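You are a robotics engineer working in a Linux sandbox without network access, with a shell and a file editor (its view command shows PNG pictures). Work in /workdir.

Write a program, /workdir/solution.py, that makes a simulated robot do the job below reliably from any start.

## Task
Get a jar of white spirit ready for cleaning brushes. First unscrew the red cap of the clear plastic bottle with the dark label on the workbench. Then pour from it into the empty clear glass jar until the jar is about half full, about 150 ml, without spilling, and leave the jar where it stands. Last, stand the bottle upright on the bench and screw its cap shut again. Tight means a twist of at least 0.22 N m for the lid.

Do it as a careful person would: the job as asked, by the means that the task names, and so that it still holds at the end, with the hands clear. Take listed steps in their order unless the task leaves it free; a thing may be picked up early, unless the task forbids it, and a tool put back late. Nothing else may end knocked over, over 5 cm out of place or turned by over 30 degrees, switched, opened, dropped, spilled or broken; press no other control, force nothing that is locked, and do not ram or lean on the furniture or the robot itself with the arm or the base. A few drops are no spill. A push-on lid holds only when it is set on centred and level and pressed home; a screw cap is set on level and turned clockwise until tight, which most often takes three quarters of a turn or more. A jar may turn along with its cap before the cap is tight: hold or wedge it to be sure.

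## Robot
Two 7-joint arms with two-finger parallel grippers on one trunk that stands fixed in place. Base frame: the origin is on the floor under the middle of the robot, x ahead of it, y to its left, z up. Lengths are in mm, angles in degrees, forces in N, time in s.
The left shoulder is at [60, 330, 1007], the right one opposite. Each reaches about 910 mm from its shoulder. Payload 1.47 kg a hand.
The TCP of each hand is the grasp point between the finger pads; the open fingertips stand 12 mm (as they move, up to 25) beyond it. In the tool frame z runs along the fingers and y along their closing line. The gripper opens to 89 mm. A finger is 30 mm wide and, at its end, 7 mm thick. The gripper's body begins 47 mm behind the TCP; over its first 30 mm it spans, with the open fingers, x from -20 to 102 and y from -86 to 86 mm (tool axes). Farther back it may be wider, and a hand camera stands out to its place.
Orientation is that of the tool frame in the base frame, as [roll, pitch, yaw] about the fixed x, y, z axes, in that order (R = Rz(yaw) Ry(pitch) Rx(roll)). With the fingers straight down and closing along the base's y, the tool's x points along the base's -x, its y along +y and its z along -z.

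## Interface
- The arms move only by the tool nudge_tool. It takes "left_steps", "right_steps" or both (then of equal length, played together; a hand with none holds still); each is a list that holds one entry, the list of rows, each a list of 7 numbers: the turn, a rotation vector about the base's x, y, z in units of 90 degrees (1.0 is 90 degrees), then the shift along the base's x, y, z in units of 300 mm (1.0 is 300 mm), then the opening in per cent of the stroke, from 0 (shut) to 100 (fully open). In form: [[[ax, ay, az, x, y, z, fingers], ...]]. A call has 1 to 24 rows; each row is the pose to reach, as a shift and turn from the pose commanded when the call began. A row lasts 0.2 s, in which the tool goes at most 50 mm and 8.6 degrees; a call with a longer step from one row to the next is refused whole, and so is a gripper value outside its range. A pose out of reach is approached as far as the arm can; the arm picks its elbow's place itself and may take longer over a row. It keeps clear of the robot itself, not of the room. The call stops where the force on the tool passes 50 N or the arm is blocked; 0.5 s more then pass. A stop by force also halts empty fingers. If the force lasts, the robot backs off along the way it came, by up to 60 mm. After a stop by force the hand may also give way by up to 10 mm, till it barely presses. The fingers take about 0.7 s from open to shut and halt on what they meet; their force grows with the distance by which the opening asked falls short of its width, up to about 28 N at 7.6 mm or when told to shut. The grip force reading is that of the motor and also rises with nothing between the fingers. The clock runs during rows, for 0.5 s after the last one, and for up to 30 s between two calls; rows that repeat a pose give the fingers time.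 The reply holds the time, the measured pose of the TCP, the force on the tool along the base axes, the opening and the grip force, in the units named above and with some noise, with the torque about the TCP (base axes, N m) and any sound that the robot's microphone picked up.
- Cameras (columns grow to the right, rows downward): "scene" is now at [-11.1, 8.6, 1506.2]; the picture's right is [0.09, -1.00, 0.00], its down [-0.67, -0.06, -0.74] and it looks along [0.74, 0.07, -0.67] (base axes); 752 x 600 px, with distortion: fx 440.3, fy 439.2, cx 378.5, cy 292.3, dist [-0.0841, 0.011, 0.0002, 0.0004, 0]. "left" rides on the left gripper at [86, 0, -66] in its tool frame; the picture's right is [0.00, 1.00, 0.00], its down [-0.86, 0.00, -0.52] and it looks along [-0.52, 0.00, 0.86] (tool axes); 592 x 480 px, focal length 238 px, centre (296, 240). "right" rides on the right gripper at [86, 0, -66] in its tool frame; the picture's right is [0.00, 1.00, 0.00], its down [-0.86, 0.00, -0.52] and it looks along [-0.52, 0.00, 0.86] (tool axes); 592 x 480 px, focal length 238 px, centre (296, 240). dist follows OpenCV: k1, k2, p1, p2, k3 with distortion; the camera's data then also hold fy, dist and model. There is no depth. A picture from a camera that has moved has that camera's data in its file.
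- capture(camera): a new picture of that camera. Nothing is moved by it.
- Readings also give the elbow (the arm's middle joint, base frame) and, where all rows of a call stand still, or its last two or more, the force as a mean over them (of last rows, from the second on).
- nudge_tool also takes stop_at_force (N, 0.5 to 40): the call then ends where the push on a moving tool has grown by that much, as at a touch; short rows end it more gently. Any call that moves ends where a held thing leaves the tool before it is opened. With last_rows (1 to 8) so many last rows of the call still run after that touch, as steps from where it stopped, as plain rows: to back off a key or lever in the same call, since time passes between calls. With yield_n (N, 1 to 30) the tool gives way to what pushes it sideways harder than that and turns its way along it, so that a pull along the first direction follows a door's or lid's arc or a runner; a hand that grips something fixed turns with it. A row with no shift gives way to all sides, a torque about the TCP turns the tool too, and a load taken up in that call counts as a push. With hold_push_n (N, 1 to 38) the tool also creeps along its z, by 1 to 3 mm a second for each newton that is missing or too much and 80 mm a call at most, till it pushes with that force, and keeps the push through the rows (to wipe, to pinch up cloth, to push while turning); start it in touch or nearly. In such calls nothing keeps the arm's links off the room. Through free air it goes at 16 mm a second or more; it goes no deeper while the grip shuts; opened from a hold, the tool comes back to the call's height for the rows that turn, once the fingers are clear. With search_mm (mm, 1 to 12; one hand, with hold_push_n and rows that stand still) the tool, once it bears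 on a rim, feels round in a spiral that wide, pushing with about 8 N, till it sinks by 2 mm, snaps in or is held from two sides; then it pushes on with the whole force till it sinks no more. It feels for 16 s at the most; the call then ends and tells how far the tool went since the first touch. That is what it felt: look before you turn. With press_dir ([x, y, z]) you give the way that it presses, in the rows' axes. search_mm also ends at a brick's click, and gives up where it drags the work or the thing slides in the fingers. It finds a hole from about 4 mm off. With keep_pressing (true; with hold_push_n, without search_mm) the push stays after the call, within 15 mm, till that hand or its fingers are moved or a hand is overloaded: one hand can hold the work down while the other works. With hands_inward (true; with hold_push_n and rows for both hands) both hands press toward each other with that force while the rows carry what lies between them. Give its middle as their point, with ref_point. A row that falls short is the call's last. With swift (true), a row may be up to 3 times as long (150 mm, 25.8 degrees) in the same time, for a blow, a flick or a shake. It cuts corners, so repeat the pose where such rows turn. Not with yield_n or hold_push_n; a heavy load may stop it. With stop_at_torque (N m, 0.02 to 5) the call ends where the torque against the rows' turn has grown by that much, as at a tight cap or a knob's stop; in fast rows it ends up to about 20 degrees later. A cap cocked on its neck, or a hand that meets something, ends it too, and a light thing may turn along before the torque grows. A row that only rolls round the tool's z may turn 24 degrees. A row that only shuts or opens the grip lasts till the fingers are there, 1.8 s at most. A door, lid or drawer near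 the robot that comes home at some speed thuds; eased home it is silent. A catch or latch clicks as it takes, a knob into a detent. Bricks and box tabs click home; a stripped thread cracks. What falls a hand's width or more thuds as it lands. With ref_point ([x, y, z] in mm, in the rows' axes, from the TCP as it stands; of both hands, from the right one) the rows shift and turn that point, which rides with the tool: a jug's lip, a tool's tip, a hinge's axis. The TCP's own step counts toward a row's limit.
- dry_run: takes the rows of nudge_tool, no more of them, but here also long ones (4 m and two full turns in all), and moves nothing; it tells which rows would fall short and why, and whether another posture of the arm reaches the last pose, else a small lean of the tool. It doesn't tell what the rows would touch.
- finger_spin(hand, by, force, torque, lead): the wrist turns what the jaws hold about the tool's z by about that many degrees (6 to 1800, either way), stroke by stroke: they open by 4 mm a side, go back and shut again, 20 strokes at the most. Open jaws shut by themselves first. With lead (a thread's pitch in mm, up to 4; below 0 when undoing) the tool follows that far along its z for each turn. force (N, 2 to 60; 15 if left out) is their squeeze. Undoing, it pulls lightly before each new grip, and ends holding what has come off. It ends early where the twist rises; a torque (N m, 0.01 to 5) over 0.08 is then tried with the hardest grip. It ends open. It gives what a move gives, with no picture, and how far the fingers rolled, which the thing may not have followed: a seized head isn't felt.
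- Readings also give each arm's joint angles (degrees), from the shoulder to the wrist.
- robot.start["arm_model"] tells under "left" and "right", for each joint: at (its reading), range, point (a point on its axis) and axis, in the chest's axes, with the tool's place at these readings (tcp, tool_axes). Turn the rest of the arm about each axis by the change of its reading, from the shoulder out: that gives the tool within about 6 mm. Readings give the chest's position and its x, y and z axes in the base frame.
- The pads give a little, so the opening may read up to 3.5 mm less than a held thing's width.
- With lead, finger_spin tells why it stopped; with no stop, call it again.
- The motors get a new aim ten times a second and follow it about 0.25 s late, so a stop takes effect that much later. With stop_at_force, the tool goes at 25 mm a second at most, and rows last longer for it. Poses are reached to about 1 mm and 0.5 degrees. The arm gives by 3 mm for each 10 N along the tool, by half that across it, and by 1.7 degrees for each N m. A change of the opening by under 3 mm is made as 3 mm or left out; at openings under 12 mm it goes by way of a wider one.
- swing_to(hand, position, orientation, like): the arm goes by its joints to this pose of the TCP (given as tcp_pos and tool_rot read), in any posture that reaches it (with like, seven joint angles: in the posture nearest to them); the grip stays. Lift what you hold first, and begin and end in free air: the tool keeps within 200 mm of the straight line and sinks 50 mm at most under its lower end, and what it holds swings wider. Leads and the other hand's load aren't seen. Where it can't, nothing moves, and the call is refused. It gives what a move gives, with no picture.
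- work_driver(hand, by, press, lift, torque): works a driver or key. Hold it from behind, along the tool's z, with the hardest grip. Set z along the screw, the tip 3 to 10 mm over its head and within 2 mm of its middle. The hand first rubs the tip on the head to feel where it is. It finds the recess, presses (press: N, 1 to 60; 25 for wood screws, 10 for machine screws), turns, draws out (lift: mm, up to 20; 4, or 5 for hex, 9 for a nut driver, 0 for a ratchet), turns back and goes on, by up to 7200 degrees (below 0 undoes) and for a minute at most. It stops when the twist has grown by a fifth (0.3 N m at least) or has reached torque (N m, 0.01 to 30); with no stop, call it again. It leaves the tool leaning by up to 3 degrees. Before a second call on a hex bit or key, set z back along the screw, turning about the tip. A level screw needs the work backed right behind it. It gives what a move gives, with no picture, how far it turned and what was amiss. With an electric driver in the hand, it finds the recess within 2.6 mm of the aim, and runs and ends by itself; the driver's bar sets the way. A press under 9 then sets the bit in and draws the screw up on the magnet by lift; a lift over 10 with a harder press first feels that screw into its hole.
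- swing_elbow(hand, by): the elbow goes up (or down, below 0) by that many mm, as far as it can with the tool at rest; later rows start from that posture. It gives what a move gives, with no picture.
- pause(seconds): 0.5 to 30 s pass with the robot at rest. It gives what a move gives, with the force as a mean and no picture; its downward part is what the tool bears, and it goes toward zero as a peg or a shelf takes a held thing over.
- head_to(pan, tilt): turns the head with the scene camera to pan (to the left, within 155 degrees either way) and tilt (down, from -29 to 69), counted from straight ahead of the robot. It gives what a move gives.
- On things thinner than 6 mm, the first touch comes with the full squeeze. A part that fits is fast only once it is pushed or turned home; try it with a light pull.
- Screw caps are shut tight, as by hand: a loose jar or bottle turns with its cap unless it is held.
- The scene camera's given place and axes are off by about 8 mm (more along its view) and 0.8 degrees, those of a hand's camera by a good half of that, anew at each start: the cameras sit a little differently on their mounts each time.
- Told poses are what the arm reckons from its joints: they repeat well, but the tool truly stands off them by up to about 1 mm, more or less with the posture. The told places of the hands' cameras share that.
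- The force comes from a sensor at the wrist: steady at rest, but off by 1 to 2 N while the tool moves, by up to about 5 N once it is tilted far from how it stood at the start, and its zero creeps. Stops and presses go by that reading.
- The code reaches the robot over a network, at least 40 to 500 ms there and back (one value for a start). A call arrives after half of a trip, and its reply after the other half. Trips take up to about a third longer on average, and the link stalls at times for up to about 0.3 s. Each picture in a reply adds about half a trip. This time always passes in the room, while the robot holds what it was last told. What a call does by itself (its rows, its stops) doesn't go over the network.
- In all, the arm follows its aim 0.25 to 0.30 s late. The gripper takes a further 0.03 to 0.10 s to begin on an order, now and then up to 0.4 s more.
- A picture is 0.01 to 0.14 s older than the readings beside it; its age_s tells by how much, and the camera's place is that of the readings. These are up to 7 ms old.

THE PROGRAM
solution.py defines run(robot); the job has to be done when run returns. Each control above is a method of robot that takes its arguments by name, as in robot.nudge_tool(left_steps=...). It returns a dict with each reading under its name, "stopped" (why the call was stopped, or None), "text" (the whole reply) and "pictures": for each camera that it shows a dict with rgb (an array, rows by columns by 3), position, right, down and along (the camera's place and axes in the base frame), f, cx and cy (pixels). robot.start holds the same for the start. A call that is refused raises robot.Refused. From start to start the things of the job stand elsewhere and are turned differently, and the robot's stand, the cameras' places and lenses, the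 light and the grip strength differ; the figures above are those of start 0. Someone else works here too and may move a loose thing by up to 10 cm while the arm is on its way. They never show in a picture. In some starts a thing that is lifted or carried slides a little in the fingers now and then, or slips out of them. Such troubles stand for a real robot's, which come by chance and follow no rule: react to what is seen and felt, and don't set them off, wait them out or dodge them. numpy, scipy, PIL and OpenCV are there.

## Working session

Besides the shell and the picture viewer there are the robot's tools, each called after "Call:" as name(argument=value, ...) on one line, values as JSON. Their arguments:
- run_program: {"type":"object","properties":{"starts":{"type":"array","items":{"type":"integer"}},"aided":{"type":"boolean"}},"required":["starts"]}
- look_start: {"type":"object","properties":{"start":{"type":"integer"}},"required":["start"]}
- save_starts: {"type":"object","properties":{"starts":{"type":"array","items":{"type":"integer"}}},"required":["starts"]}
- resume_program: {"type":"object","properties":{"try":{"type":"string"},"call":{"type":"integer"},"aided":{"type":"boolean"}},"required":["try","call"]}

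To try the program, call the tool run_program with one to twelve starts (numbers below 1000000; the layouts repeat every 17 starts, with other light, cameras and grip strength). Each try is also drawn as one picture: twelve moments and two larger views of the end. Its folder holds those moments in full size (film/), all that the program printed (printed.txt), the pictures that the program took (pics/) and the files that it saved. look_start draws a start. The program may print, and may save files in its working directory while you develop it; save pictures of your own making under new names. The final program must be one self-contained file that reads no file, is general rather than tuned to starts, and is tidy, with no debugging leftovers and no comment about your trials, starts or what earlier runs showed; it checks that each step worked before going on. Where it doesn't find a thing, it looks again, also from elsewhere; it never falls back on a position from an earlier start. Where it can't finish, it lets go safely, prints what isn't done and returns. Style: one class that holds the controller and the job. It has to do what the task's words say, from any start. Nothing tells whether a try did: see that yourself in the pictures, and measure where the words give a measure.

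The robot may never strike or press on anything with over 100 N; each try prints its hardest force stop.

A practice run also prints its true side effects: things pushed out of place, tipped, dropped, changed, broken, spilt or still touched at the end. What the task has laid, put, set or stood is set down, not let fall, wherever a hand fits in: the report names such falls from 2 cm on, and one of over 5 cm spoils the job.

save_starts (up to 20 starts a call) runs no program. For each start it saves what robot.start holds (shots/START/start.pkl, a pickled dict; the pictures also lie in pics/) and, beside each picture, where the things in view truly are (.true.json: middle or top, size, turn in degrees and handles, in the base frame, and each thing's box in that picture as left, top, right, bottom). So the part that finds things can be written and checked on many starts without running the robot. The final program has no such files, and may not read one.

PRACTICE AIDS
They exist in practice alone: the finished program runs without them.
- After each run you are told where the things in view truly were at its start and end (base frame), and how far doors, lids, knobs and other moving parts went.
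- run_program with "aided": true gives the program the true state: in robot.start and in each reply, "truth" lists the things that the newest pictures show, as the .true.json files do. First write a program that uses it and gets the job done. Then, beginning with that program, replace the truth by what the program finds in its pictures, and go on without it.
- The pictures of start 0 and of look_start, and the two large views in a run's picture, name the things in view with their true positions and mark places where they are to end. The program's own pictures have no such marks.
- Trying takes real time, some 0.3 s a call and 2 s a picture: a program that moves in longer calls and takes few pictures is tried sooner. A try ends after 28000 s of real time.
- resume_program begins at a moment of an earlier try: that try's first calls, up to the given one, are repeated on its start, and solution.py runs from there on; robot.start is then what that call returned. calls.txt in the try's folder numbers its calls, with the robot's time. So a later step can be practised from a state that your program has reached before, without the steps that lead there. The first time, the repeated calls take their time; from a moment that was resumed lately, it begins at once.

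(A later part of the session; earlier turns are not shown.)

Call:
run_program(starts=[0,2,3,4,5,7,8,10,11,14,15,16], aided=true)

```text
start 0: the program ran to its end; ended at 218 s after 109 calls; force stops 0; side effects: none; picture: runs/010_start0/film.png
truly, at the start (base frame, mm): white spirit bottle middle [841.0, -271.0, 901.0], turned -157.0 degrees; brush jar middle [646.0, 0.0, 834.0], turned -163.0 degrees
truly, at the end (base frame, mm): white spirit bottle middle [650.0, -230.0, 901.0], turned -152.0 degrees; brush jar middle [646.0, 0.0, 834.0], turned -163.0 degrees; lid middle [650.0, -230.0, 1016.0], turned -56.0 degrees
 q=[-6, 29, 24, 64, -12, 90, 21]
#103 [2s] t=204.5 capture right TRUE bottle=[650, -230, 902]/0 sh jar=[646, 0, 834]/0 lid=[651, -230, 1016]/0 pencil=[800, -620, 784]/0
    DEV cap 261.0 [3.9 3.7 1. ]
#104 [2s] t=206.2 nudge_tool right p=[650.4, -229.6, 1067.3] F=[-0.22, -0.19, 0.48] w=75.2/54.4 q=[-6, 29, 24, 64, -12, 90, 21]
#105 [2s] t=207.4 nudge_tool right p=[650.4, -229.6, 1067.3] F=[-0.3, -0.2, 0.4] w=75.2/54.4 q=[-6, 29, 25, 64, -12, 90, 20]
#106 [5s] t=210.1 nudge_tool right p=[519.3, -280.1, 1190.3] F=[-0.2, -0.3, 0.2] w=75.2/88.8 q=[-15, -30, 12, 124, 27, 50, -32]
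#107 [2s] t=211.6 nudge_tool left p=[649.3, -229.3, 909.3] F=[2.5, 0.97, 1.05] w=88.3/88.8 q=[77, 90, -68, 77, 22, -41, 56]
#108 [2s] t=213.0 nudge_tool left p=[593.3, -187.0, 909.1] F=[2.6, 0.7, 1.2] w=88.3/88.8 q=[88, 84, -64, 99, 21, -52, 56]
#109 [8s] t=218.0 nudge_tool left p=[679.9, 400.6, 1190.6] F=[2.5, 1.3, -0.2] w=88.3/88.8 q=[55, 32, -88, 122, -33, -57, 57]
The jar holds about 144 ml.
real end 13:57:15

start 2: the program ran to its end; ended at 195 s after 108 calls; force stops 0; side effects: none; picture: runs/010_start2/film.png
truly, at the start (base frame, mm): white spirit bottle middle [701.0, -103.0, 901.0], turned 5.0 degrees; brush jar middle [664.0, 284.0, 834.0], turned -130.0 degrees; lid middle [701.0, -103.0, 1015.0], turned 5.0 degrees
truly, at the end (base frame, mm): white spirit bottle middle [633.0, -125.0, 901.0], turned 7.0 degrees; brush jar middle [664.0, 284.0, 834.0], turned -130.0 degrees; lid middle [633.0, -125.0, 1016.0], turned 106.0 degrees
.2, -0.2] w=73.0/54.3 q=[4, 32, 25, 59, -13, 92, 20]
#102 [1s] t=183.0 capture right TRUE bottle=[634, -125, 902]/0 sh jar=[664, 284, 834]/0 lid=[634, -124, 1016]/0
    DEV cap 259.0 [ 0.3 -2.1 -0.5]
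#103 [2s] t=184.4 nudge_tool right p=[633.9, -124.0, 1068.4] F=[-0.08, 0.22, -0.21] w=73.0/54.3 q=[5, 32, 25, 59, -13, 92, 20]
#104 [2s] t=185.5 nudge_tool right p=[633.9, -124.0, 1068.4] F=[-0.1, 0.2, -0.1] w=73.0/54.3 q=[4, 32, 26, 59, -13, 92, 20]
#105 [5s] t=187.8 nudge_tool right p=[519.4, -280.3, 1189.8] F=[-0.1, 0.2, -0.2] w=73.0/88.5 q=[-10, -30, 8, 124, 23, 49, -30]
#106 [2s] t=189.1 nudge_tool left p=[631.2, -124.7, 911.5] F=[0.77, -0.29, -1.03] w=88.5/88.5 q=[64, 65, -37, 99, 7, -65, 30]
#107 [2s] t=190.4 nudge_tool left p=[576.3, -81.3, 911.8] F=[1.0, -0.4, -0.8] w=88.5/88.5 q=[68, 59, -36, 117, 7, -76, 29]
#108 [7s] t=194.8 nudge_tool left p=[679.5, 399.7, 1189.5] F=[0.5, -0.5, -1.3] w=88.5/88.5 q=[47, 14, -68, 126, -27, -49, 32]
The jar holds about 180 ml.
real end 13:55:47

start 3: the program crashed; ended at 108 s after 50 calls; force stops 0; side effects: white spirit tipped; white spirit is still touched; white spirit/cap is still touched; picture: runs/010_start3/film.png
truly, at the start (base frame, mm): white spirit bottle middle [675.0, -343.0, 901.0], turned -13.0 degrees; brush jar middle [715.0, 193.0, 834.0], turned -97.0 degrees; lid middle [675.0, -343.0, 1015.0], turned -13.0 degrees
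truly, at the end (base frame, mm): white spirit bottle middle [714.0, 320.0, 922.0], turned 12.0 degrees; brush jar middle [715.0, 193.0, 834.0], turned -97.0 degrees; lid middle [600.0, -283.0, 1070.0], turned 6.0 degrees; router cord middle [1123.0, 240.0, 789.0]
eft p=[501.7, -169.0, 1061.1] F=[-0.2, 2.6, -0.9] w=72.7/34.4 q=[103, 65, -82, 121, -8, -64, 69]
#45 [3s] t=99.4 pause left p=[502.1, -169.3, 1061.0] F=[-0.35, 2.78, -0.58] w=72.7/34.4 q=[103, 66, -82, 121, -8, -64, 69]
    lift_bottle (396, 85.5)
#46 [1s] t=99.4 dry_run left every row is in reach
    plan_pour (np.float64(-0.5163941726602044), 22)
#47 [11s] t=103.5 nudge_tool left p=[715.9, 334.6, 1060.3] F=[-1.0, 2.4, -2.0] w=72.7/34.4 q=[35, 67, -79, 106, -19, -89, 73]
#48 [3s] t=103.5 capture left TRUE bottle=[714, 335, 1040]/2 sh jar=[715, 193, 834]/0 lid=[600, -283, 1070]/0
    find_mouth (True, array([100.9,  -0.8,  -0.9]))
#49 [9s] t=107.0 nudge_tool left p=[715.5, 303.5, 932.3] F=[-1.5, 2.1, -3.1] w=72.7/34.4 q=[48, 91, -92, 114, -18, -80, 42]
Traceback (most recent call last):
  File "solution.py", line 910, in run
    exec(DEV_MAIN)
    ~~~~^^^^^^^^^^
  File "<string>", line 2, in <module>
  File "solution.py", line 853, in work
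    self.attempt("pouring", self.pour)
    ~~~~~~~~~~~~^^^^^^^^^^^^^^^^^^^^^^
  File "solution.py", line 843, in attempt
    step()
    ~~~~^^
  File "solution.py", line 804, in pour
    self.find_mouth()
    ~~~~~~~~~~~~~~~^^
  File "solution.py", line 889, in f
    r = getattr(WhiteSpiritJob, name)(self, *a, **k); print("   ", name, show(self, r), flush=True); return r
  File "solution.py", line 701, in find_mouth
    foot, _ = self.spot_red(self.look("left"), RING_OUTLINE, guess, (15, 3, 15), tool)
                            ~~~~~~~~~^^^^^^^^
  File "solution.py", line 196, in look
    return self.view_of(camera, self.call("capture", camera=camera)["pictures"][camera])
                                ~~~~~~~~~^^^^^^^^^^^^^^^^^^^^^^^^^^
  File "solution.py", line 885, in call
    line += " TRUE " + " ".join(f"{t['name'][-6:].strip()}={[int(v) for v in t['centre']]}/{t['tilt']}" for t in r["truth"])
                       ~~~~~~~~^^^^^^^^^^^^^^^^^^^^^^^^^^^^^^^^^^^^^^^^^^^^^^^^^^^^^^^^^^^^^^^^^^^^^^^^^^^^^^^^^^^^^^^^^^^^^
  File "solution.py", line 885, in <genexpr>
    line += " TRUE " + " ".join(f"{t['name'][-6:].strip()}={[int(v) for v in t['centre']]}/{t['tilt']}" for t in r["truth"])
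                                                                                            ~^^^^^^^^
KeyError: 'tilt'

start 4: the program ran to its end; ended at 265 s after 123 calls; force stops 0; side effects: none; picture: runs/010_start4/film.png
truly, at the start (base frame, mm): white spirit bottle middle [817.0, 28.0, 901.0], turned 48.0 degrees; brush jar middle [658.0, 14.0, 834.0], turned 51.0 degrees
truly, at the end (base frame, mm): white spirit bottle middle [666.0, -240.0, 901.0], turned 31.0 degrees; brush jar middle [658.0, 14.0, 834.0], turned 51.0 degrees; lid middle [666.0, -240.0, 1016.0], turned 100.0 degrees
q=[18, 32, -16, 58, 9, 91, 22]
#117 [2s] t=250.3 capture right TRUE bottle=[666, -240, 902]/0 sh jar=[658, 14, 834]/0 lid=[666, -240, 1016]/0 pencil=[800, -620, 784]/0
    DEV cap 260.0 [ 1.2  1.5 -0.3]
#118 [3s] t=252.3 nudge_tool right p=[666.6, -239.7, 1066.1] F=[0.28, -0.38, 0.62] w=73.0/54.1 q=[18, 32, -16, 58, 9, 91, 22]
#119 [3s] t=253.7 nudge_tool right p=[666.7, -239.7, 1066.1] F=[0.5, -0.3, 0.9] w=73.0/54.1 q=[18, 32, -16, 58, 8, 91, 20]
#120 [6s] t=256.7 nudge_tool right p=[519.5, -279.8, 1189.8] F=[-0.2, -0.4, 0.7] w=73.0/89.0 q=[26, -31, -18, 125, -1, 46, -13]
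#121 [3s] t=258.4 nudge_tool left p=[666.4, -240.4, 909.7] F=[-0.6, 0.32, 1.31] w=89.0/89.0 q=[68, 90, -65, 65, 15, -44, 57]
#122 [2s] t=259.9 nudge_tool left p=[614.8, -192.6, 909.6] F=[-0.1, 0.1, 1.8] w=89.0/89.0 q=[79, 84, -63, 91, 13, -57, 57]
#123 [7s] t=264.9 nudge_tool left p=[680.5, 401.6, 1190.5] F=[-0.8, 1.8, 1.4] w=89.0/89.0 q=[54, 38, -91, 121, -33, -61, 63]
The jar holds about 152 ml.
real end 14:00:22

start 5: the program ran to its end; ended at 202 s after 83 calls; force stops 0; side effects: none; picture: runs/010_start5/film.png
truly, at the start (base frame, mm): white spirit bottle middle [639.0, 54.0, 901.0], turned 22.0 degrees; brush jar middle [547.0, 304.0, 834.0], turned 7.0 degrees; lid middle [639.0, 54.0, 1015.0], turned 22.0 degrees
truly, at the end (base frame, mm): white spirit bottle middle [634.0, -130.0, 901.0], turned 6.0 degrees; brush jar middle [547.0, 304.0, 834.0], turned 7.0 degrees
ch': [1.0, 0.1, -0.1]}
#77 [7s] t=185.4 nudge_tool right p=[634.0, -132.4, 1070.8] F=[0.6, 0.1, 0.4] w=72.8/0.0 q=[-13, 41, 60, 58, -35, 98, -166]
Not done: closing the bottle, as the cap does not go onto the neck.
#78 [5s] t=187.2 nudge_tool right p=[633.9, -132.4, 1071.7] F=[0.15, 0.01, 0.45] w=72.8/53.2 q=[-12, 41, 60, 58, -35, 98, -166]
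#79 [11s] t=190.6 nudge_tool right p=[634.3, -132.7, 1071.6] F=[0.1, 0.3, 0.5] w=72.8/53.2 q=[1, 32, 30, 59, -15, 92, 12]
#80 [8s] t=193.3 nudge_tool right p=[520.0, -281.9, 1184.2] F=[-0.3, 0.6, 0.5] w=72.8/88.7 q=[-17, -30, 14, 125, 29, 50, -34]
#81 [3s] t=194.8 nudge_tool left p=[631.2, -129.5, 910.2] F=[0.23, 0.66, 1.8] w=88.4/88.7 q=[50, 60, -17, 98, 4, -66, 13]
#82 [5s] t=196.6 nudge_tool left p=[576.7, -85.3, 910.2] F=[0.5, 0.7, 1.8] w=88.4/88.7 q=[52, 53, -16, 115, 4, -76, 12]
#83 [8s] t=201.3 nudge_tool left p=[680.6, 400.6, 1190.8] F=[1.2, 1.1, 2.4] w=88.4/88.7 q=[28, 8, -45, 127, -22, -46, 22]
The jar holds about 0 ml.
real end 13:47:13

start 7: the program ran to its end; ended at 212 s after 106 calls; force stops 0; side effects: none; picture: runs/010_start7/film.png
truly, at the start (base frame, mm): white spirit bottle middle [731.0, 24.0, 901.0], turned -36.0 degrees; brush jar middle [778.0, 324.0, 834.0], turned 139.0 degrees; lid middle [731.0, 24.0, 1015.0], turned -36.0 degrees
truly, at the end (base frame, mm): white spirit bottle middle [626.0, -121.0, 901.0], turned -53.0 degrees; brush jar middle [778.0, 324.0, 834.0], turned 139.0 degrees; lid middle [626.0, -121.0, 1016.0], turned 54.0 degrees
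0.7, 0.4] w=72.8/54.4 q=[5, 30, 25, 62, -12, 90, 20]
#100 [2s] t=198.0 capture right TRUE bottle=[626, -121, 902]/0 sh jar=[778, 324, 834]/0 lid=[627, -120, 1016]/0
    DEV cap 261.0 [ 1.8 -3.5 -0.2]
#101 [3s] t=199.7 nudge_tool right p=[625.8, -119.9, 1067.5] F=[0.16, -0.56, 0.4] w=72.8/54.4 q=[5, 30, 25, 62, -12, 90, 21]
#102 [2s] t=200.9 nudge_tool right p=[625.8, -120.0, 1067.5] F=[0.3, -0.3, 0.5] w=72.8/54.4 q=[5, 30, 25, 62, -12, 90, 20]
#103 [6s] t=204.2 nudge_tool right p=[519.7, -279.2, 1190.1] F=[-0.7, -0.4, -0.2] w=72.8/88.4 q=[-8, -30, 7, 124, 22, 49, -29]
#104 [2s] t=205.6 nudge_tool left p=[625.0, -119.9, 909.9] F=[0.26, -0.75, -0.15] w=88.4/88.4 q=[81, 85, -67, 103, 14, -62, 63]
#105 [2s] t=207.2 nudge_tool left p=[570.1, -76.1, 909.6] F=[0.6, -0.6, -0.5] w=88.4/88.4 q=[88, 82, -66, 120, 14, -72, 64]
#106 [7s] t=211.8 nudge_tool left p=[679.6, 400.5, 1189.8] F=[0.3, -0.3, -0.1] w=88.4/88.4 q=[54, 44, -95, 121, -33, -64, 70]
The jar holds about 185 ml.
real end 13:57:40

start 8: the program crashed; ended at 86 s after 37 calls; force stops 0; side effects: white spirit tipped; white spirit is still touched; white spirit/cap is still touched; picture: runs/010_start8/film.png
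truly, at the start (base frame, mm): white spirit bottle middle [593.0, -193.0, 901.0], turned -172.0 degrees; brush jar middle [765.0, 191.0, 834.0], turned -58.0 degrees; lid middle [593.0, -193.0, 1015.0], turned -172.0 degrees
truly, at the end (base frame, mm): white spirit bottle middle [767.0, 323.0, 919.0], turned -161.0 degrees; brush jar middle [765.0, 191.0, 834.0], turned -58.0 degrees; lid middle [596.0, -192.0, 1069.0], turned -158.0 degrees; router cord middle [1173.0, 240.0, 789.0]
ol left p=[487.8, -84.2, 1058.6] F=[-0.7, -1.1, -4.5] w=74.8/34.0 q=[107, 64, -86, 137, -9, -72, 68]
#32 [3s] t=78.2 pause left p=[488.0, -84.5, 1058.5] F=[-0.87, -1.3, -4.62] w=74.8/34.0 q=[106, 64, -86, 137, -9, -72, 68]
    lift_bottle (393, 85.6)
#33 [0s] t=78.2 dry_run left every row is in reach
    plan_pour (np.float64(-0.08124799916008385), 22)
#34 [11s] t=82.3 nudge_tool left p=[766.0, 341.4, 1057.2] F=[-0.2, -1.3, -4.0] w=74.8/34.0 q=[27, 70, -76, 92, -18, -82, 76]
#35 [3s] t=82.3 capture left TRUE bottle=[767, 340, 1048]/1 sh jar=[765, 191, 834]/0 lid=[596, -192, 1069]/0
    find_mouth (True, array([111.3,  -0.2,  -0.8]))
#36 [8s] t=85.5 nudge_tool left p=[766.2, 317.1, 925.2] F=[0.6, -1.1, -3.6] w=74.8/34.0 q=[39, 91, -91, 99, -18, -75, 43]
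Traceback (most recent call last):
  File "solution.py", line 910, in run
    exec(DEV_MAIN)
    ~~~~^^^^^^^^^^
  File "<string>", line 2, in <module>
  File "solution.py", line 853, in work
    self.attempt("pouring", self.pour)
    ~~~~~~~~~~~~^^^^^^^^^^^^^^^^^^^^^^
  File "solution.py", line 843, in attempt
    step()
    ~~~~^^
  File "solution.py", line 804, in pour
    self.find_mouth()
    ~~~~~~~~~~~~~~~^^
  File "solution.py", line 889, in f
    r = getattr(WhiteSpiritJob, name)(self, *a, **k); print("   ", name, show(self, r), flush=True); return r
  File "solution.py", line 701, in find_mouth
    foot, _ = self.spot_red(self.look("left"), RING_OUTLINE, guess, (15, 3, 15), tool)
                            ~~~~~~~~~^^^^^^^^
  File "solution.py", line 196, in look
    return self.view_of(camera, self.call("capture", camera=camera)["pictures"][camera])
                                ~~~~~~~~~^^^^^^^^^^^^^^^^^^^^^^^^^^
  File "solution.py", line 885, in call
    line += " TRUE " + " ".join(f"{t['name'][-6:].strip()}={[int(v) for v in t['centre']]}/{t['tilt']}" for t in r["truth"])
                       ~~~~~~~~^^^^^^^^^^^^^^^^^^^^^^^^^^^^^^^^^^^^^^^^^^^^^^^^^^^^^^^^^^^^^^^^^^^^^^^^^^^^^^^^^^^^^^^^^^^^^
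  File "solution.py", line 885, in <genexpr>
    line += " TRUE " + " ".join(f"{t['name'][-6:].strip()}={[int(v) for v in t['centre']]}/{t['tilt']}" for t in r["truth"])
                                                                                            ~^^^^^^^^
KeyError: 'tilt'

start 10: the program ran to its end; ended at 188 s after 107 calls; force stops 0; side effects: none; picture: runs/010_start10/film.png
truly, at the start (base frame, mm): white spirit bottle middle [755.0, -96.0, 901.0], turned 79.0 degrees; brush jar middle [624.0, 236.0, 834.0], turned -103.0 degrees; lid middle [755.0, -96.0, 1015.0], turned 79.0 degrees
truly, at the end (base frame, mm): white spirit bottle middle [656.0, -220.0, 901.0], turned 62.0 degrees; brush jar middle [624.0, 236.0, 834.0], turned -103.0 degrees; lid middle [656.0, -220.0, 1016.0], turned 157.0 degrees
[-5, 30, 25, 62, -12, 90, 21]
#101 [2s] t=176.2 capture right TRUE bottle=[655, -219, 902]/0 sh jar=[624, 236, 834]/0 lid=[654, -218, 1016]/0 pencil=[800, -620, 784]/0
    DEV cap 259.0 [-0.7 -4.8  0.6]
#102 [2s] t=177.4 nudge_tool right p=[655.0, -220.1, 1068.6] F=[0.39, -0.03, 0.29] w=72.8/54.0 q=[-5, 30, 25, 62, -12, 90, 21]
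#103 [3s] t=178.5 nudge_tool right p=[655.0, -220.0, 1068.6] F=[0.4, 0.2, 0.2] w=72.8/54.0 q=[-5, 30, 25, 62, -12, 90, 20]
#104 [6s] t=180.9 nudge_tool right p=[519.7, -280.8, 1189.8] F=[0.2, -1.6, -1.4] w=72.8/88.8 q=[-13, -30, 11, 124, 25, 50, -32]
#105 [2s] t=182.2 nudge_tool left p=[652.4, -217.7, 910.8] F=[0.65, -1.49, 0.45] w=88.3/88.8 q=[57, 73, -28, 74, 6, -53, 23]
#106 [2s] t=183.6 nudge_tool left p=[601.0, -170.0, 910.4] F=[1.0, -1.7, 0.6] w=88.3/88.8 q=[62, 63, -28, 97, 5, -65, 22]
#107 [7s] t=188.2 nudge_tool left p=[680.3, 400.0, 1190.8] F=[0.8, -1.4, 0.1] w=88.3/88.8 q=[40, 11, -59, 126, -24, -48, 27]
The jar holds about 140 ml.
real end 13:54:18

start 11: the program ran to its end; ended at 195 s after 112 calls; force stops 0; side effects: none; picture: runs/010_start11/film.png
truly, at the start (base frame, mm): white spirit bottle middle [614.0, -298.0, 901.0], turned -13.0 degrees; brush jar middle [709.0, 26.0, 834.0], turned 87.0 degrees; lid middle [614.0, -298.0, 1015.0], turned -13.0 degrees
truly, at the end (base frame, mm): white spirit bottle middle [591.0, -282.0, 901.0], turned -10.0 degrees; brush jar middle [709.0, 26.0, 834.0], turned 87.0 degrees; lid middle [591.0, -282.0, 1016.0], turned 93.0 degrees
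31, 14, 42, 87, -9, 83, 20]
#106 [1s] t=182.2 capture right TRUE bottle=[591, -281, 902]/0 sh jar=[709, 26, 834]/0 lid=[591, -281, 1016]/0 pencil=[750, -620, 784]/0
    DEV cap 261.0 [ 3.  -4.1 -0. ]
#107 [2s] t=183.6 nudge_tool right p=[590.0, -281.1, 1069.5] F=[0.05, 0.07, 0.06] w=74.2/54.4 q=[-31, 14, 42, 87, -9, 83, 20]
#108 [2s] t=184.7 nudge_tool right p=[590.0, -281.2, 1069.5] F=[0.0, 0.1, -0.1] w=74.2/54.4 q=[-31, 14, 42, 87, -9, 83, 20]
#109 [5s] t=187.2 nudge_tool right p=[519.6, -280.0, 1190.6] F=[0.4, 0.0, 0.0] w=74.2/88.3 q=[-29, -32, 22, 123, 35, 54, -38]
#110 [2s] t=188.8 nudge_tool left p=[588.5, -278.6, 908.7] F=[-0.35, -1.38, 4.58] w=89.0/88.3 q=[79, 89, -67, 77, 14, -49, 60]
#111 [2s] t=190.1 nudge_tool left p=[541.9, -224.9, 908.7] F=[-0.6, -1.4, 4.6] w=89.0/88.3 q=[89, 83, -65, 99, 13, -61, 60]
#112 [7s] t=194.9 nudge_tool left p=[679.7, 400.4, 1190.1] F=[-0.9, -2.6, 5.2] w=89.0/88.3 q=[55, 40, -93, 121, -33, -61, 64]
The jar holds about 170 ml.
real end 13:56:38

start 14: the program crashed; ended at 106 s after 50 calls; force stops 0; side effects: white spirit tipped; white spirit is still touched; white spirit/cap is still touched; picture: runs/010_start14/film.png
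truly, at the start (base frame, mm): white spirit bottle middle [596.0, -332.0, 901.0], turned -94.0 degrees; brush jar middle [726.0, 216.0, 834.0], turned 141.0 degrees; lid middle [596.0, -332.0, 1015.0], turned -94.0 degrees
truly, at the end (base frame, mm): white spirit bottle middle [723.0, 345.0, 920.0], turned -45.0 degrees; brush jar middle [726.0, 216.0, 834.0], turned 141.0 degrees; lid middle [571.0, -300.0, 1069.0], turned -69.0 degrees; router cord middle [1123.0, 240.0, 789.0]
ool left p=[477.4, -183.5, 1060.7] F=[0.3, 0.1, -3.5] w=73.9/34.4 q=[106, 65, -82, 122, -8, -64, 69]
#45 [4s] t=98.5 pause left p=[477.4, -183.9, 1060.7] F=[0.37, 0.34, -3.61] w=73.9/34.4 q=[106, 65, -82, 122, -8, -64, 69]
    lift_bottle (392, 85.6)
#46 [1s] t=98.5 dry_run left every row is in reach
    plan_pour (np.float64(1.6388699147326697), 22)
#47 [11s] t=102.3 nudge_tool left p=[723.7, 359.2, 1060.6] F=[0.5, 0.2, -3.1] w=73.9/34.4 q=[31, 68, -79, 104, -19, -88, 74]
#48 [2s] t=102.3 capture left TRUE bottle=[723, 360, 1049]/0 sh jar=[726, 216, 834]/0 lid=[571, -299, 1069]/0
    find_mouth (True, array([110.1,  -0.9,  -2.1]))
#49 [9s] t=105.7 nudge_tool left p=[724.0, 335.8, 926.8] F=[0.3, 0.2, -3.3] w=73.9/34.4 q=[43, 92, -92, 111, -17, -80, 43]
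Traceback (most recent call last):
  File "solution.py", line 910, in run
    exec(DEV_MAIN)
    ~~~~^^^^^^^^^^
  File "<string>", line 2, in <module>
  File "solution.py", line 853, in work
    self.attempt("pouring", self.pour)
    ~~~~~~~~~~~~^^^^^^^^^^^^^^^^^^^^^^
  File "solution.py", line 843, in attempt
    step()
    ~~~~^^
  File "solution.py", line 804, in pour
    self.find_mouth()
    ~~~~~~~~~~~~~~~^^
  File "solution.py", line 889, in f
    r = getattr(WhiteSpiritJob, name)(self, *a, **k); print("   ", name, show(self, r), flush=True); return r
  File "solution.py", line 701, in find_mouth
    foot, _ = self.spot_red(self.look("left"), RING_OUTLINE, guess, (15, 3, 15), tool)
                            ~~~~~~~~~^^^^^^^^
  File "solution.py", line 196, in look
    return self.view_of(camera, self.call("capture", camera=camera)["pictures"][camera])
                                ~~~~~~~~~^^^^^^^^^^^^^^^^^^^^^^^^^^
  File "solution.py", line 885, in call
    line += " TRUE " + " ".join(f"{t['name'][-6:].strip()}={[int(v) for v in t['centre']]}/{t['tilt']}" for t in r["truth"])
                       ~~~~~~~~^^^^^^^^^^^^^^^^^^^^^^^^^^^^^^^^^^^^^^^^^^^^^^^^^^^^^^^^^^^^^^^^^^^^^^^^^^^^^^^^^^^^^^^^^^^^^
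  File "solution.py", line 885, in <genexpr>
    line += " TRUE " + " ".join(f"{t['name'][-6:].strip()}={[int(v) for v in t['centre']]}/{t['tilt']}" for t in r["truth"])
                                                                                            ~^^^^^^^^
KeyError: 'tilt'

start 15: the program ran to its end; ended at 213 s after 111 calls; force stops 0; side effects: none; picture: runs/010_start15/film.png
truly, at the start (base frame, mm): white spirit bottle middle [680.0, -238.0, 901.0], turned 158.0 degrees; brush jar middle [552.0, -50.0, 834.0], turned -59.0 degrees; lid middle [680.0, -238.0, 1015.0], turned 158.0 degrees
truly, at the end (base frame, mm): white spirit bottle middle [561.0, -304.0, 901.0], turned 154.0 degrees; brush jar middle [552.0, -50.0, 834.0], turned -59.0 degrees; lid middle [561.0, -304.0, 1016.0], turned -93.0 degrees
4.4 q=[-44, 7, 50, 95, -5, 81, 20]
#105 [2s] t=199.6 capture right TRUE bottle=[561, -304, 902]/0 sh jar=[552, -50, 834]/0 lid=[562, -304, 1016]/0 pencil=[700, -670, 784]/0
    DEV cap 260.0 [ 2.4  5.  -0.5]
#106 [2s] t=201.1 nudge_tool right p=[561.7, -304.5, 1067.3] F=[-0.3, 0.11, 0.4] w=73.3/54.4 q=[-44, 7, 50, 95, -5, 81, 20]
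#107 [2s] t=202.3 nudge_tool right p=[561.7, -304.5, 1067.4] F=[-0.4, 0.1, 0.4] w=73.3/54.4 q=[-44, 7, 50, 95, -5, 81, 20]
#108 [5s] t=204.9 nudge_tool right p=[520.3, -280.2, 1189.9] F=[-0.1, -0.1, 0.2] w=73.3/88.8 q=[-34, -33, 26, 122, 38, 56, -41]
#109 [2s] t=206.2 nudge_tool left p=[559.9, -303.1, 909.2] F=[0.16, 0.12, 0.06] w=88.4/88.8 q=[69, 73, -19, 70, 30, -49, -1]
#110 [2s] t=207.6 nudge_tool left p=[506.0, -258.5, 909.5] F=[0.4, 0.2, 0.2] w=88.4/88.8 q=[72, 62, -16, 94, 28, -61, 2]
#111 [8s] t=212.9 nudge_tool left p=[679.0, 400.0, 1190.0] F=[0.0, -0.1, 0.4] w=88.4/88.8 q=[34, 8, -51, 127, -23, -47, 24]
The jar holds about 167 ml.
real end 13:58:08

start 16: the program ran to its end; ended at 184 s after 102 calls; force stops 0; side effects: none; picture: runs/010_start16/film.png
truly, at the start (base frame, mm): white spirit bottle middle [655.0, -219.0, 901.0], turned -85.0 degrees; brush jar middle [621.0, -13.0, 834.0], turned 105.0 degrees; lid middle [655.0, -219.0, 1015.0], turned -85.0 degrees
truly, at the end (base frame, mm): white spirit bottle middle [659.0, -221.0, 901.0], turned -76.0 degrees; brush jar middle [621.0, -13.0, 834.0], turned 105.0 degrees; lid middle [659.0, -221.0, 1016.0], turned 2.0 degrees
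0.1, -0.4] w=72.8/54.1 q=[-4, 32, 23, 60, -12, 91, 20]
#96 [1s] t=172.2 capture right TRUE bottle=[659, -220, 902]/0 sh jar=[621, -13, 834]/0 lid=[660, -219, 1016]/0
    DEV cap 261.0 [-0.4 -3.7  0.3]
#97 [2s] t=173.4 nudge_tool right p=[659.1, -219.5, 1061.4] F=[0.02, -0.19, -0.39] w=72.8/54.1 q=[-4, 32, 23, 60, -12, 91, 20]
#98 [2s] t=174.4 nudge_tool right p=[659.1, -219.5, 1061.4] F=[0.0, -0.1, -0.4] w=72.8/54.1 q=[-4, 32, 23, 60, -12, 91, 20]
#99 [6s] t=176.9 nudge_tool right p=[519.4, -279.5, 1189.7] F=[0.8, 0.1, -0.2] w=72.8/88.7 q=[-12, -30, 11, 124, 25, 50, -31]
#100 [2s] t=178.3 nudge_tool left p=[658.5, -220.2, 909.7] F=[0.09, -0.07, 0.12] w=88.4/88.7 q=[81, 94, -74, 78, 29, -33, 58]
#101 [2s] t=179.5 nudge_tool left p=[599.0, -184.2, 909.5] F=[0.1, -0.2, 0.5] w=88.4/88.7 q=[93, 88, -69, 100, 27, -42, 58]
#102 [7s] t=184.3 nudge_tool left p=[679.9, 400.3, 1190.5] F=[0.3, -0.2, 0.2] w=88.4/88.7 q=[55, 31, -87, 123, -32, -57, 55]
The jar holds about 162 ml.
real end 13:57:03
```

```bash
cd /workdir; sed -i "s/{t\['tilt'\]}/{t.get('tilt')}/; s/for t in r\[\"truth\"\])/for t in r[\"truth\"] if t['name'][-3:] in ('tle', 'jar', 'lid'))/" dev/p_log.py; sed -n '/grip_body/,$p' runs/010_start5/printed.txt | cut -c1-300 | sed 's/ sh jar=[^ ]* [^ ]* [^ ]*//'
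```

```text
    grip_body (array([ 620.3, -119.5,  781.3]), np.float64(-38.73270655290026))
#42 [3s] t=80.2 nudge_tool right p=[620.7, -119.6, 1060.5] F=[0.4, 0.2, 0.1] w=73.6/52.9 q=[-12, 35, 54, 65, -28, 92, 15]
#43 [2s] t=80.2 capture right TRUE bottle=[622, -121, 902]/0 lid=[623, -121, 1016]/0
    track_jar (None, array([544. , 306. , 781.3]))
    check_bottle (array([ 622.4, -118.8,  781.3]), 2.2)
#44 [4s] t=82.6 nudge_tool right p=[622.2, -117.7, 1026.5] F=[0.1, 0.6, 0.0] w=73.6/52.9 q=[-15, 36, 56, 72, -29, 86, 16]
#45 [5s] t=84.4 nudge_tool right p=[622.9, -119.1, 1026.8] F=[0.75, -1.16, 1.5] w=73.6/34.3 q=[-15, 36, 56, 72, -30, 86, 16]
#46 [71s] t=115.5 finger_spin right p=[621.7, -121.0, 1036.8] F=[0.0, 0.2, -0.2] w=73.6/34.3 q=[-19, 42, 68, 69, -38, 92, -161] STOP: it has come off its thread and is still held {'fingers rolled': -361.0, 'strokes': 4}
#47 [5s] t=117.1 nudge_tool right p=[621.7, -121.5, 1048.2] F=[0.0, 0.4, -0.1] w=73.6/34.3 q=[-18, 42, 67, 67, -38, 94, -162]
#48 [3s] t=118.5 nudge_tool right p=[621.9, -121.0, 1081.2] F=[0.1, -0.3, 0.2] w=73.6/34.3 q=[-14, 42, 66, 58, -38, 100, -163]
#49 [2s] t=118.5 capture left TRUE bottle=[622, -121, 901]/0 lid=[622, -121, 1069]/0
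    find_mouth (True, array([111.7,   1.9,   1.2]))
    find_neck [ 620.1 -122.5  779.6]
#50 [3s] t=118.5 capture right TRUE bottle=[622, -121, 901]/0 lid=[622, -121, 1069]/0
    cap_offset [0.5 0.5 2.1]
#51 [4s] t=121.5 nudge_tool left p=[621.0, -120.0, 925.2] F=[0.4, 0.5, -1.5] w=73.6/34.3 q=[82, 83, -68, 105, 11, -62, 64]
#52 [9s] t=124.9 nudge_tool left p=[503.4, -26.2, 1058.0] F=[0.5, 0.6, -1.6] w=73.6/34.3 q=[105, 62, -87, 142, -9, -74, 65]
#53 [3s] t=126.3 pause left p=[503.5, -26.4, 1057.9] F=[0.37, 0.61, -1.7] w=73.6/34.3 q=[105, 62, -87, 142, -9, -74, 65]
    lift_bottle (405, 85.3)
#54 [1s] t=126.3 dry_run left every row is in reach
    plan_pour (np.float64(13.351705458979477), 22)
#55 [11s] t=130.3 nudge_tool left p=[509.1, 451.0, 1057.0] F=[1.2, 1.1, -1.3] w=72.8/34.3 q=[26, 26, -70, 151, -45, -95, 31]
#56 [2s] t=130.3 capture left TRUE bottle=[510, 451, 1044]/1 lid=[622, -121, 1069]/0
    find_mouth (True, array([108.2,   2.2,   0.1]))
#57 [12s] t=134.5 nudge_tool left p=[517.0, 424.8, 928.3] F=[1.7, 1.1, -1.8] w=72.8/34.3 q=[32, 34, -61, 159, -29, -83, -25]
#58 [3s] t=134.5 capture left TRUE bottle=[516, 436, 920]/54 lid=[622, -121, 1069]/0
    find_mouth (True, array([107.8,   0.7,  -3.6]))
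#59 [4s] t=134.5 capture scene TRUE bottle=[516, 436, 920]/54 lid=[622, -121, 1069]/0
    track_jar (array([539. , 303. , 781.3]), array([539. , 303. , 781.3]))
    watch_jar ('scene', array([539. , 303. , 781.3]))
#60 [5s] t=137.7 nudge_tool right p=[622.3, -120.9, 1081.3] F=[0.3, 0.2, 0.3] w=72.8/0.0 q=[-10, 38, 56, 58, -31, 97, -112] STOP: stopped in row 4 (right hand): the held thing left the tool {'heard': 'thud'}
Not done: pouring, as the right hand's move ended early: stopped in row 4 (right hand): the held thing left the tool; the commanded pose is now the measured one.
#61 [10s] t=141.1 nudge_tool left p=[509.1, 445.9, 1061.8] F=[1.2, 1.3, -1.7] w=72.8/0.0 q=[16, 15, -58, 153, -48, -87, 22]
#62 [15s] t=145.4 nudge_tool left p=[506.9, -30.3, 1067.9] F=[0.3, 0.7, -1.8] w=72.8/0.0 q=[60, 16, -23, 143, -1, -68, 6]
#63 [6s] t=145.4 capture left TRUE bottle=[508, -31, 1051]/3 lid=[796, -136, 791]/0
    find_mouth (True, array([103.9,   2.2,  -5.4]))
#64 [13s] t=150.2 nudge_tool left p=[626.8, -123.4, 937.4] F=[0.4, 0.6, -1.5] w=72.8/0.0 q=[51, 55, -18, 102, 2, -65, 13]
#65 [4s] t=151.4 nudge_tool left p=[626.8, -123.5, 927.8] F=[0.6, 0.7, -1.3] w=72.8/0.0 q=[51, 56, -17, 101, 3, -66, 13]
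#66 [8s] t=153.6 nudge_tool left p=[626.7, -123.9, 919.5] F=[0.6, 0.6, 1.4] w=72.8/0.0 q=[51, 58, -17, 101, 3, -66, 13] STOP: stopped in row 6 (left hand): the force on the tool changed by as much as was asked
#67 [6s] t=155.4 nudge_tool left p=[626.7, -124.0, 919.4] F=[0.33, 0.71, 1.69] w=88.4/0.0 q=[51, 58, -17, 101, 3, -66, 13]
#68 [3s] t=155.4 capture left TRUE bottle=[633, -129, 901]/0 lid=[796, -136, 791]/0
    find_mouth (True, array([103.5,   1.6,   7. ]))
    find_neck [ 631.  -129.7  779.9]
#69 [4s] t=157.5 nudge_tool left p=[630.8, -130.3, 909.9] F=[0.3, 0.5, 1.6] w=88.4/0.0 q=[51, 60, -17, 98, 4, -66, 13]
#70 [4s] t=159.3 nudge_tool left p=[631.2, -129.5, 910.6] F=[0.4, 1.17, 2.93] w=73.3/0.0 q=[51, 60, -17, 98, 4, -66, 13]
#71 [3s] t=159.3 capture left TRUE bottle=[633, -131, 902]/1 lid=[796, -136, 791]/0
    find_mouth (True, array([112.3,   2.9,   2.2]))
    find_neck [ 630.9 -133.1  779.9]
#72 [5s] t=161.9 nudge_tool right p=[621.9, -120.5, 1081.6] F=[0.3, 0.2, 0.5] w=73.3/0.0 q=[-12, 40, 62, 58, -36, 99, -161]
#73 [4s] t=161.9 capture right TRUE bottle=[633, -131, 902]/1 lid=[796, -136, 791]/0
    cap_offset None
#74 [5s] t=164.3 nudge_tool right p=[632.2, -131.1, 1052.3] F=[0.3, 0.0, 0.2] w=73.3/0.0 q=[-16, 41, 63, 63, -36, 95, -164]
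#75 [6s] t=166.3 nudge_tool right p=[632.2, -130.8, 1047.4] F=[0.2, 0.2, 0.6] w=73.3/0.0 q=[-16, 41, 63, 64, -36, 94, -164] STOP: stopped in row 5 (right hand): the force on the tool changed by as much as was asked
#76 [71s] t=183.8 nudge_tool right p=[633.7, -130.7, 1047.1] F=[0.03, 0.16, 8.17] w=72.8/0.0 q=[-16, 41, 62, 64, -35, 93, -166] {'the right tool went since the first touch': [1.0, 0.1, -0.1]}
#77 [7s] t=185.4 nudge_tool right p=[634.0, -132.4, 1070.8] F=[0.6, 0.1, 0.4] w=72.8/0.0 q=[-13, 41, 60, 58, -35, 98, -166]
Not done: closing the bottle, as the cap does not go onto the neck.
#78 [5s] t=187.2 nudge_tool right p=[633.9, -132.4, 1071.7] F=[0.15, 0.01, 0.45] w=72.8/53.2 q=[-12, 41, 60, 58, -35, 98, -166]
#79 [11s] t=190.6 nudge_tool right p=[634.3, -132.7, 1071.6] F=[0.1, 0.3, 0.5] w=72.8/53.2 q=[1, 32, 30, 59, -15, 92, 12]
#80 [8s] t=193.3 nudge_tool right p=[520.0, -281.9, 1184.2] F=[-0.3, 0.6, 0.5] w=72.8/88.7 q=[-17, -30, 14, 125, 29, 50, -34]
#81 [3s] t=194.8 nudge_tool left p=[631.2, -129.5, 910.2] F=[0.23, 0.66, 1.8] w=88.4/88.7 q=[50, 60, -17, 98, 4, -66, 13]
#82 [5s] t=196.6 nudge_tool left p=[576.7, -85.3, 910.2] F=[0.5, 0.7, 1.8] w=88.4/88.7 q=[52, 53, -16, 115, 4, -76, 12]
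#83 [8s] t=201.3 nudge_tool left p=[680.6, 400.6, 1190.8] F=[1.2, 1.1, 2.4] w=88.4/88.7 q=[28, 8, -45, 127, -22, -46, 22]
The jar holds about 0 ml.
real end 13:47:13                                                                                                                                                                                                                                                                                           
```

```bash
cd /workdir; for s in 0 2 4 7 10 11 15 16; do echo == $s $(grep -m1 -o 'jar=\[[^]]*\]' runs/010_start$s/printed.txt); sed -n '/lift_bottle/,$p' runs/010_start$s/printed.txt | grep -E '^    |Not done|heard' | sed 's/array//g; s/np.float64//g' | awk '/seen_amount/{gsub(/seen_amount|\(|\)|,|.tilt./,""); printf "%s@%s ", $1, $2; next} {print}' | cut -c1-420; done
```

```text
== 0 jar=[646, 0, 834]
    lift_bottle (407, 85.2)
    plan_pour ((-17.86435924722814), 22)
    find_mouth (True, ([112.6,   0.2,  -1.5]))
    find_mouth (True, ([112.3,   0.4,  -0.3]))
    track_jar (([649.,   0., 780.]), ([644. ,   0. , 779.9]))
    watch_jar ('scene', ([649.,   0., 780.]))
None@85.7 None@86.6 None@88.0 35.8@89.3 73.5@89.9 93.3@89.9 108.1@90.2 124.4@90.7 139.1@90.7 148.0@76.2     DEV weighed 140 seen 148.02207460483638
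    fill (143.9, (90.65189184893107))
    find_mouth (True, ([111.7,   1.9,  -0.2]))
    find_mouth (True, ([112.3,   0.6,  -0.5]))
    find_neck [ 649.4 -230.2  779.2]
    find_mouth (True, ([113.1,   3.3,   0.7]))
    find_neck [ 648.2 -232.7  779.5]
    cap_offset [ 2.1  0.9 -2.1]
    DEV cap 261.0 [3.9 3.7 1. ]
== 2 jar=[664, 284, 834]
    lift_bottle (417, 84.9)
    plan_pour ((8.347384395350701), 22)
    find_mouth (True, ([112.8,  -3.8,  -0.5]))
    find_mouth (True, ([112.1,  -2.7,   0.9]))
    track_jar (([662. , 282. , 781.8]), ([662. , 282. , 781.8]))
    watch_jar ('scene', ([662. , 282. , 781.8]))
None@85.4 None@86.3 None@87.3 None@88.4 None@89.5 None@90.1 None@90.1 None@90.3 None@90.8 None@91.6 146.7@75.9     DEV weighed 213 seen 146.68954937312986
    fill (179.9, (91.60141347775105))
    find_mouth (True, ([111.4,  -2.9,  -4.6]))
    find_mouth (True, ([108.6,  -5.1,   6.1]))
    find_neck [ 632.2 -124.4  781.3]
    find_mouth (True, ([112.9,  -3.1,   1.6]))
    find_neck [ 634.2 -123.4  781.5]
    cap_offset None
    DEV cap 259.0 [ 0.3 -2.1 -0.5]
== 4 jar=[658, 14, 834]
    lift_bottle (400, 85.4)
    plan_pour ((-16.4317093748193), 22)
    find_mouth (True, ([100.8,   2.5,  -3.7]))
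    find_mouth (True, ([101.6,   0.9,  -3. ]))
    track_jar (([655. ,  14. , 779.3]), ([654. ,  14. , 779.2]))
    watch_jar ('scene', ([655. ,  14. , 779.3]))
None@85.9 None@87.0 None@88.5 38.5@90.0 71.5@90.9 106.1@90.9 128.8@76.4     DEV weighed 141 seen 128.75388556462713
    fill (135.0, (90.89935381965277))
129.1@89.4 129.3@90.5 122.9@92.0 131.0@93.5 162.3@95.0 178.8@79.9     DEV weighed 126 seen 178.84955272206363
    fill (152.3, (94.97935381965279))
    find_mouth (True, ([97.2,  3.1, -5.3]))
    find_mouth (True, ([96.3,  0.1, 14.2]))
    find_neck [ 665.2 -241.4  779.5]
    find_mouth (False, ([113.,   0.,   0.]))
    find_mouth (False, ([113.,   0.,   0.]))
    find_neck [ 666.2 -240.3  779.7]
    cap_offset [ 3.   0.4 -2.3]
    DEV cap 260.0 [ 1.2  1.5 -0.3]
== 7 jar=[778, 324, 834]
    lift_bottle (395, 85.6)
    plan_pour ((10.25082291729763), 22)
    find_mouth (True, ([110. ,  -2.2,  -3.8]))
    find_mouth (True, ([108. ,  -2.7,  -3.1]))
    track_jar (([782. , 324. , 780.8]), ([780. , 323. , 780.8]))
    watch_jar ('scene', ([782. , 324. , 780.8]))
None@86.1 None@87.0 None@88.4 55.3@89.8 84.9@90.1 106.6@90.1 121.3@90.1 128.6@90.1 140.6@90.6 153.5@76.6     DEV weighed 216 seen 153.45823968768187
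    fill (184.6, (90.581937160056))
    find_mouth (True, ([103.8,  -2. ,  -7.5]))
    find_mouth (True, ([103.2,  -3.6,  -2.6]))
    find_neck [ 625.2 -120.4  780. ]
    find_mouth (True, ([113.3,  -2.8,   0.3]))
    find_neck [ 626.7 -118.4  780.3]
    cap_offset [ 1.4  0.2 -2.6]
    DEV cap 261.0 [ 1.8 -3.5 -0.2]
== 10 jar=[624, 236, 834]
    lift_bottle (451, 84.0)
    plan_pour ((3.8950864165906633), 22)
    find_mouth (True, ([110.4,  -3.6,  -4.5]))
    find_mouth (True, ([110.1,  -2.5,  -3.7]))
    track_jar (([622., 233., 781.]), ([623., 233., 781.]))
    watch_jar ('scene', ([622., 233., 781.]))
None@84.5 None@85.3 None@86.2 None@87.1 None@88.0 None@88.9 None@89.8 76.8@90.7 98.2@90.7 123.4@75.0     DEV weighed 157 seen 123.42955225635538
    fill (140.1, (90.70342445126118))
    find_mouth (True, ([110.1,  -2.4,  -5.2]))
    find_mouth (True, ([109.9,  -2.9,  -4.5]))
    find_neck [ 652.6 -217.6  780.1]
    find_mouth (True, ([112.5,  -3.7,   1.8]))
    find_neck [ 655.6 -216.   780.5]
    cap_offset [-0.5  0.4 -8.1]
    DEV cap 259.0 [-0.7 -4.8  0.6]
== 11 jar=[709, 26, 834]
    lift_bottle (418, 84.9)
    plan_pour ((-14.434932479768635), 22)
    find_mouth (True, ([110.7,  -1. ,  -4.6]))
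    find_mouth (True, ([109.1,  -1.6,  -5.3]))
    track_jar (([707. ,  24. , 781.8]), ([708. ,  24. , 781.9]))
    watch_jar ('scene', ([707. ,  24. , 781.8]))
None@85.4 None@86.1 None@87.2 23.4@88.2 43.8@88.7 56.2@88.7 72.6@89.1 84.2@89.5 98.9@90.0 111.3@90.5 127.2@90.8 139.5@90.8 152.7@75.9     DEV weighed 188 seen 152.66767590494337
    fill (170.5, (90.751729398499))
    find_mouth (True, ([110.3,  -1. ,  -4.4]))
    find_mouth (True, ([109.9,  -1.4,  -4.6]))
    find_neck [ 588.8 -278.4  779. ]
    find_mouth (True, ([113.4,  -1.9,  -0.2]))
    find_neck [ 589.1 -277.8  779.2]
    cap_offset [ 1.3 -0.   0.7]
    DEV cap 261.0 [ 3.  -4.1 -0. ]
== 15 jar=[552, -50, 834]
    lift_bottle (426, 84.7)
    plan_pour ((-25.52485210923095), 22)
    find_mouth (True, ([113. ,   2.1,   3.1]))
    find_mouth (True, ([113.7,   0.7,   2.5]))
    track_jar (([549. , -52. , 779.8]), ([547. , -52. , 779.7]))
    watch_jar ('scene', ([549. , -52. , 779.8]))
None@85.2 None@86.1 None@87.2 23.9@88.6 43.7@89.4 68.7@89.7 86.9@89.9 103.4@90.2 117.4@90.5 123.2@90.5 137.6@90.9 155.0@75.7     DEV weighed 179 seen 154.99749894059053
    fill (167.0, (90.93538626250371))
    find_mouth (True, ([112.9,   2.2,   2.7]))
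    find_mouth (True, ([112.8,   2.1,   2.5]))
    find_neck [ 560.5 -303.2  779.5]
    find_mouth (True, ([113.3,   4.5,   2.4]))
    find_neck [ 559.6 -307.9  780.1]
    cap_offset [ 1.3  0.1 -0.9]
    DEV cap 260.0 [ 2.4  5.  -0.5]
== 16 jar=[621, -13, 834]
    lift_bottle (382, 85.9)
    plan_pour ((-19.60281154059406), 22)
    find_mouth (True, ([111.7,  -2.7,  -2.7]))
    find_mouth (True, ([111.5,  -1.5,  -1. ]))
    track_jar (([620. , -13. , 779.9]), ([621. , -13. , 779.8]))
    watch_jar ('scene', ([620. , -13. , 779.9]))
None@86.4 None@87.1 None@88.0 27.1@88.9 46.0@89.2 64.4@89.2 74.4@89.2 83.7@89.5 90.1@90.0 102.2@90.5 112.0@91.0 129.4@91.2 138.7@91.2 149.3@76.9     DEV weighed 174 seen 149.28362932938083
    fill (161.6, (91.19876617905459))
    find_mouth (True, ([111.7,  -2. ,  -3.1]))
    find_mouth (True, ([110.8,  -2.7,  -0.5]))
    find_neck [ 658.9 -220.3  779.8]
    find_mouth (True, ([113.5,  -2.7,   0.6]))
    find_neck [ 660.9 -217.9  780.3]
    cap_offset [ 1.8 -0.3 -6.1]
    DEV cap 261.0 [-0.4 -3.7  0.3]
```

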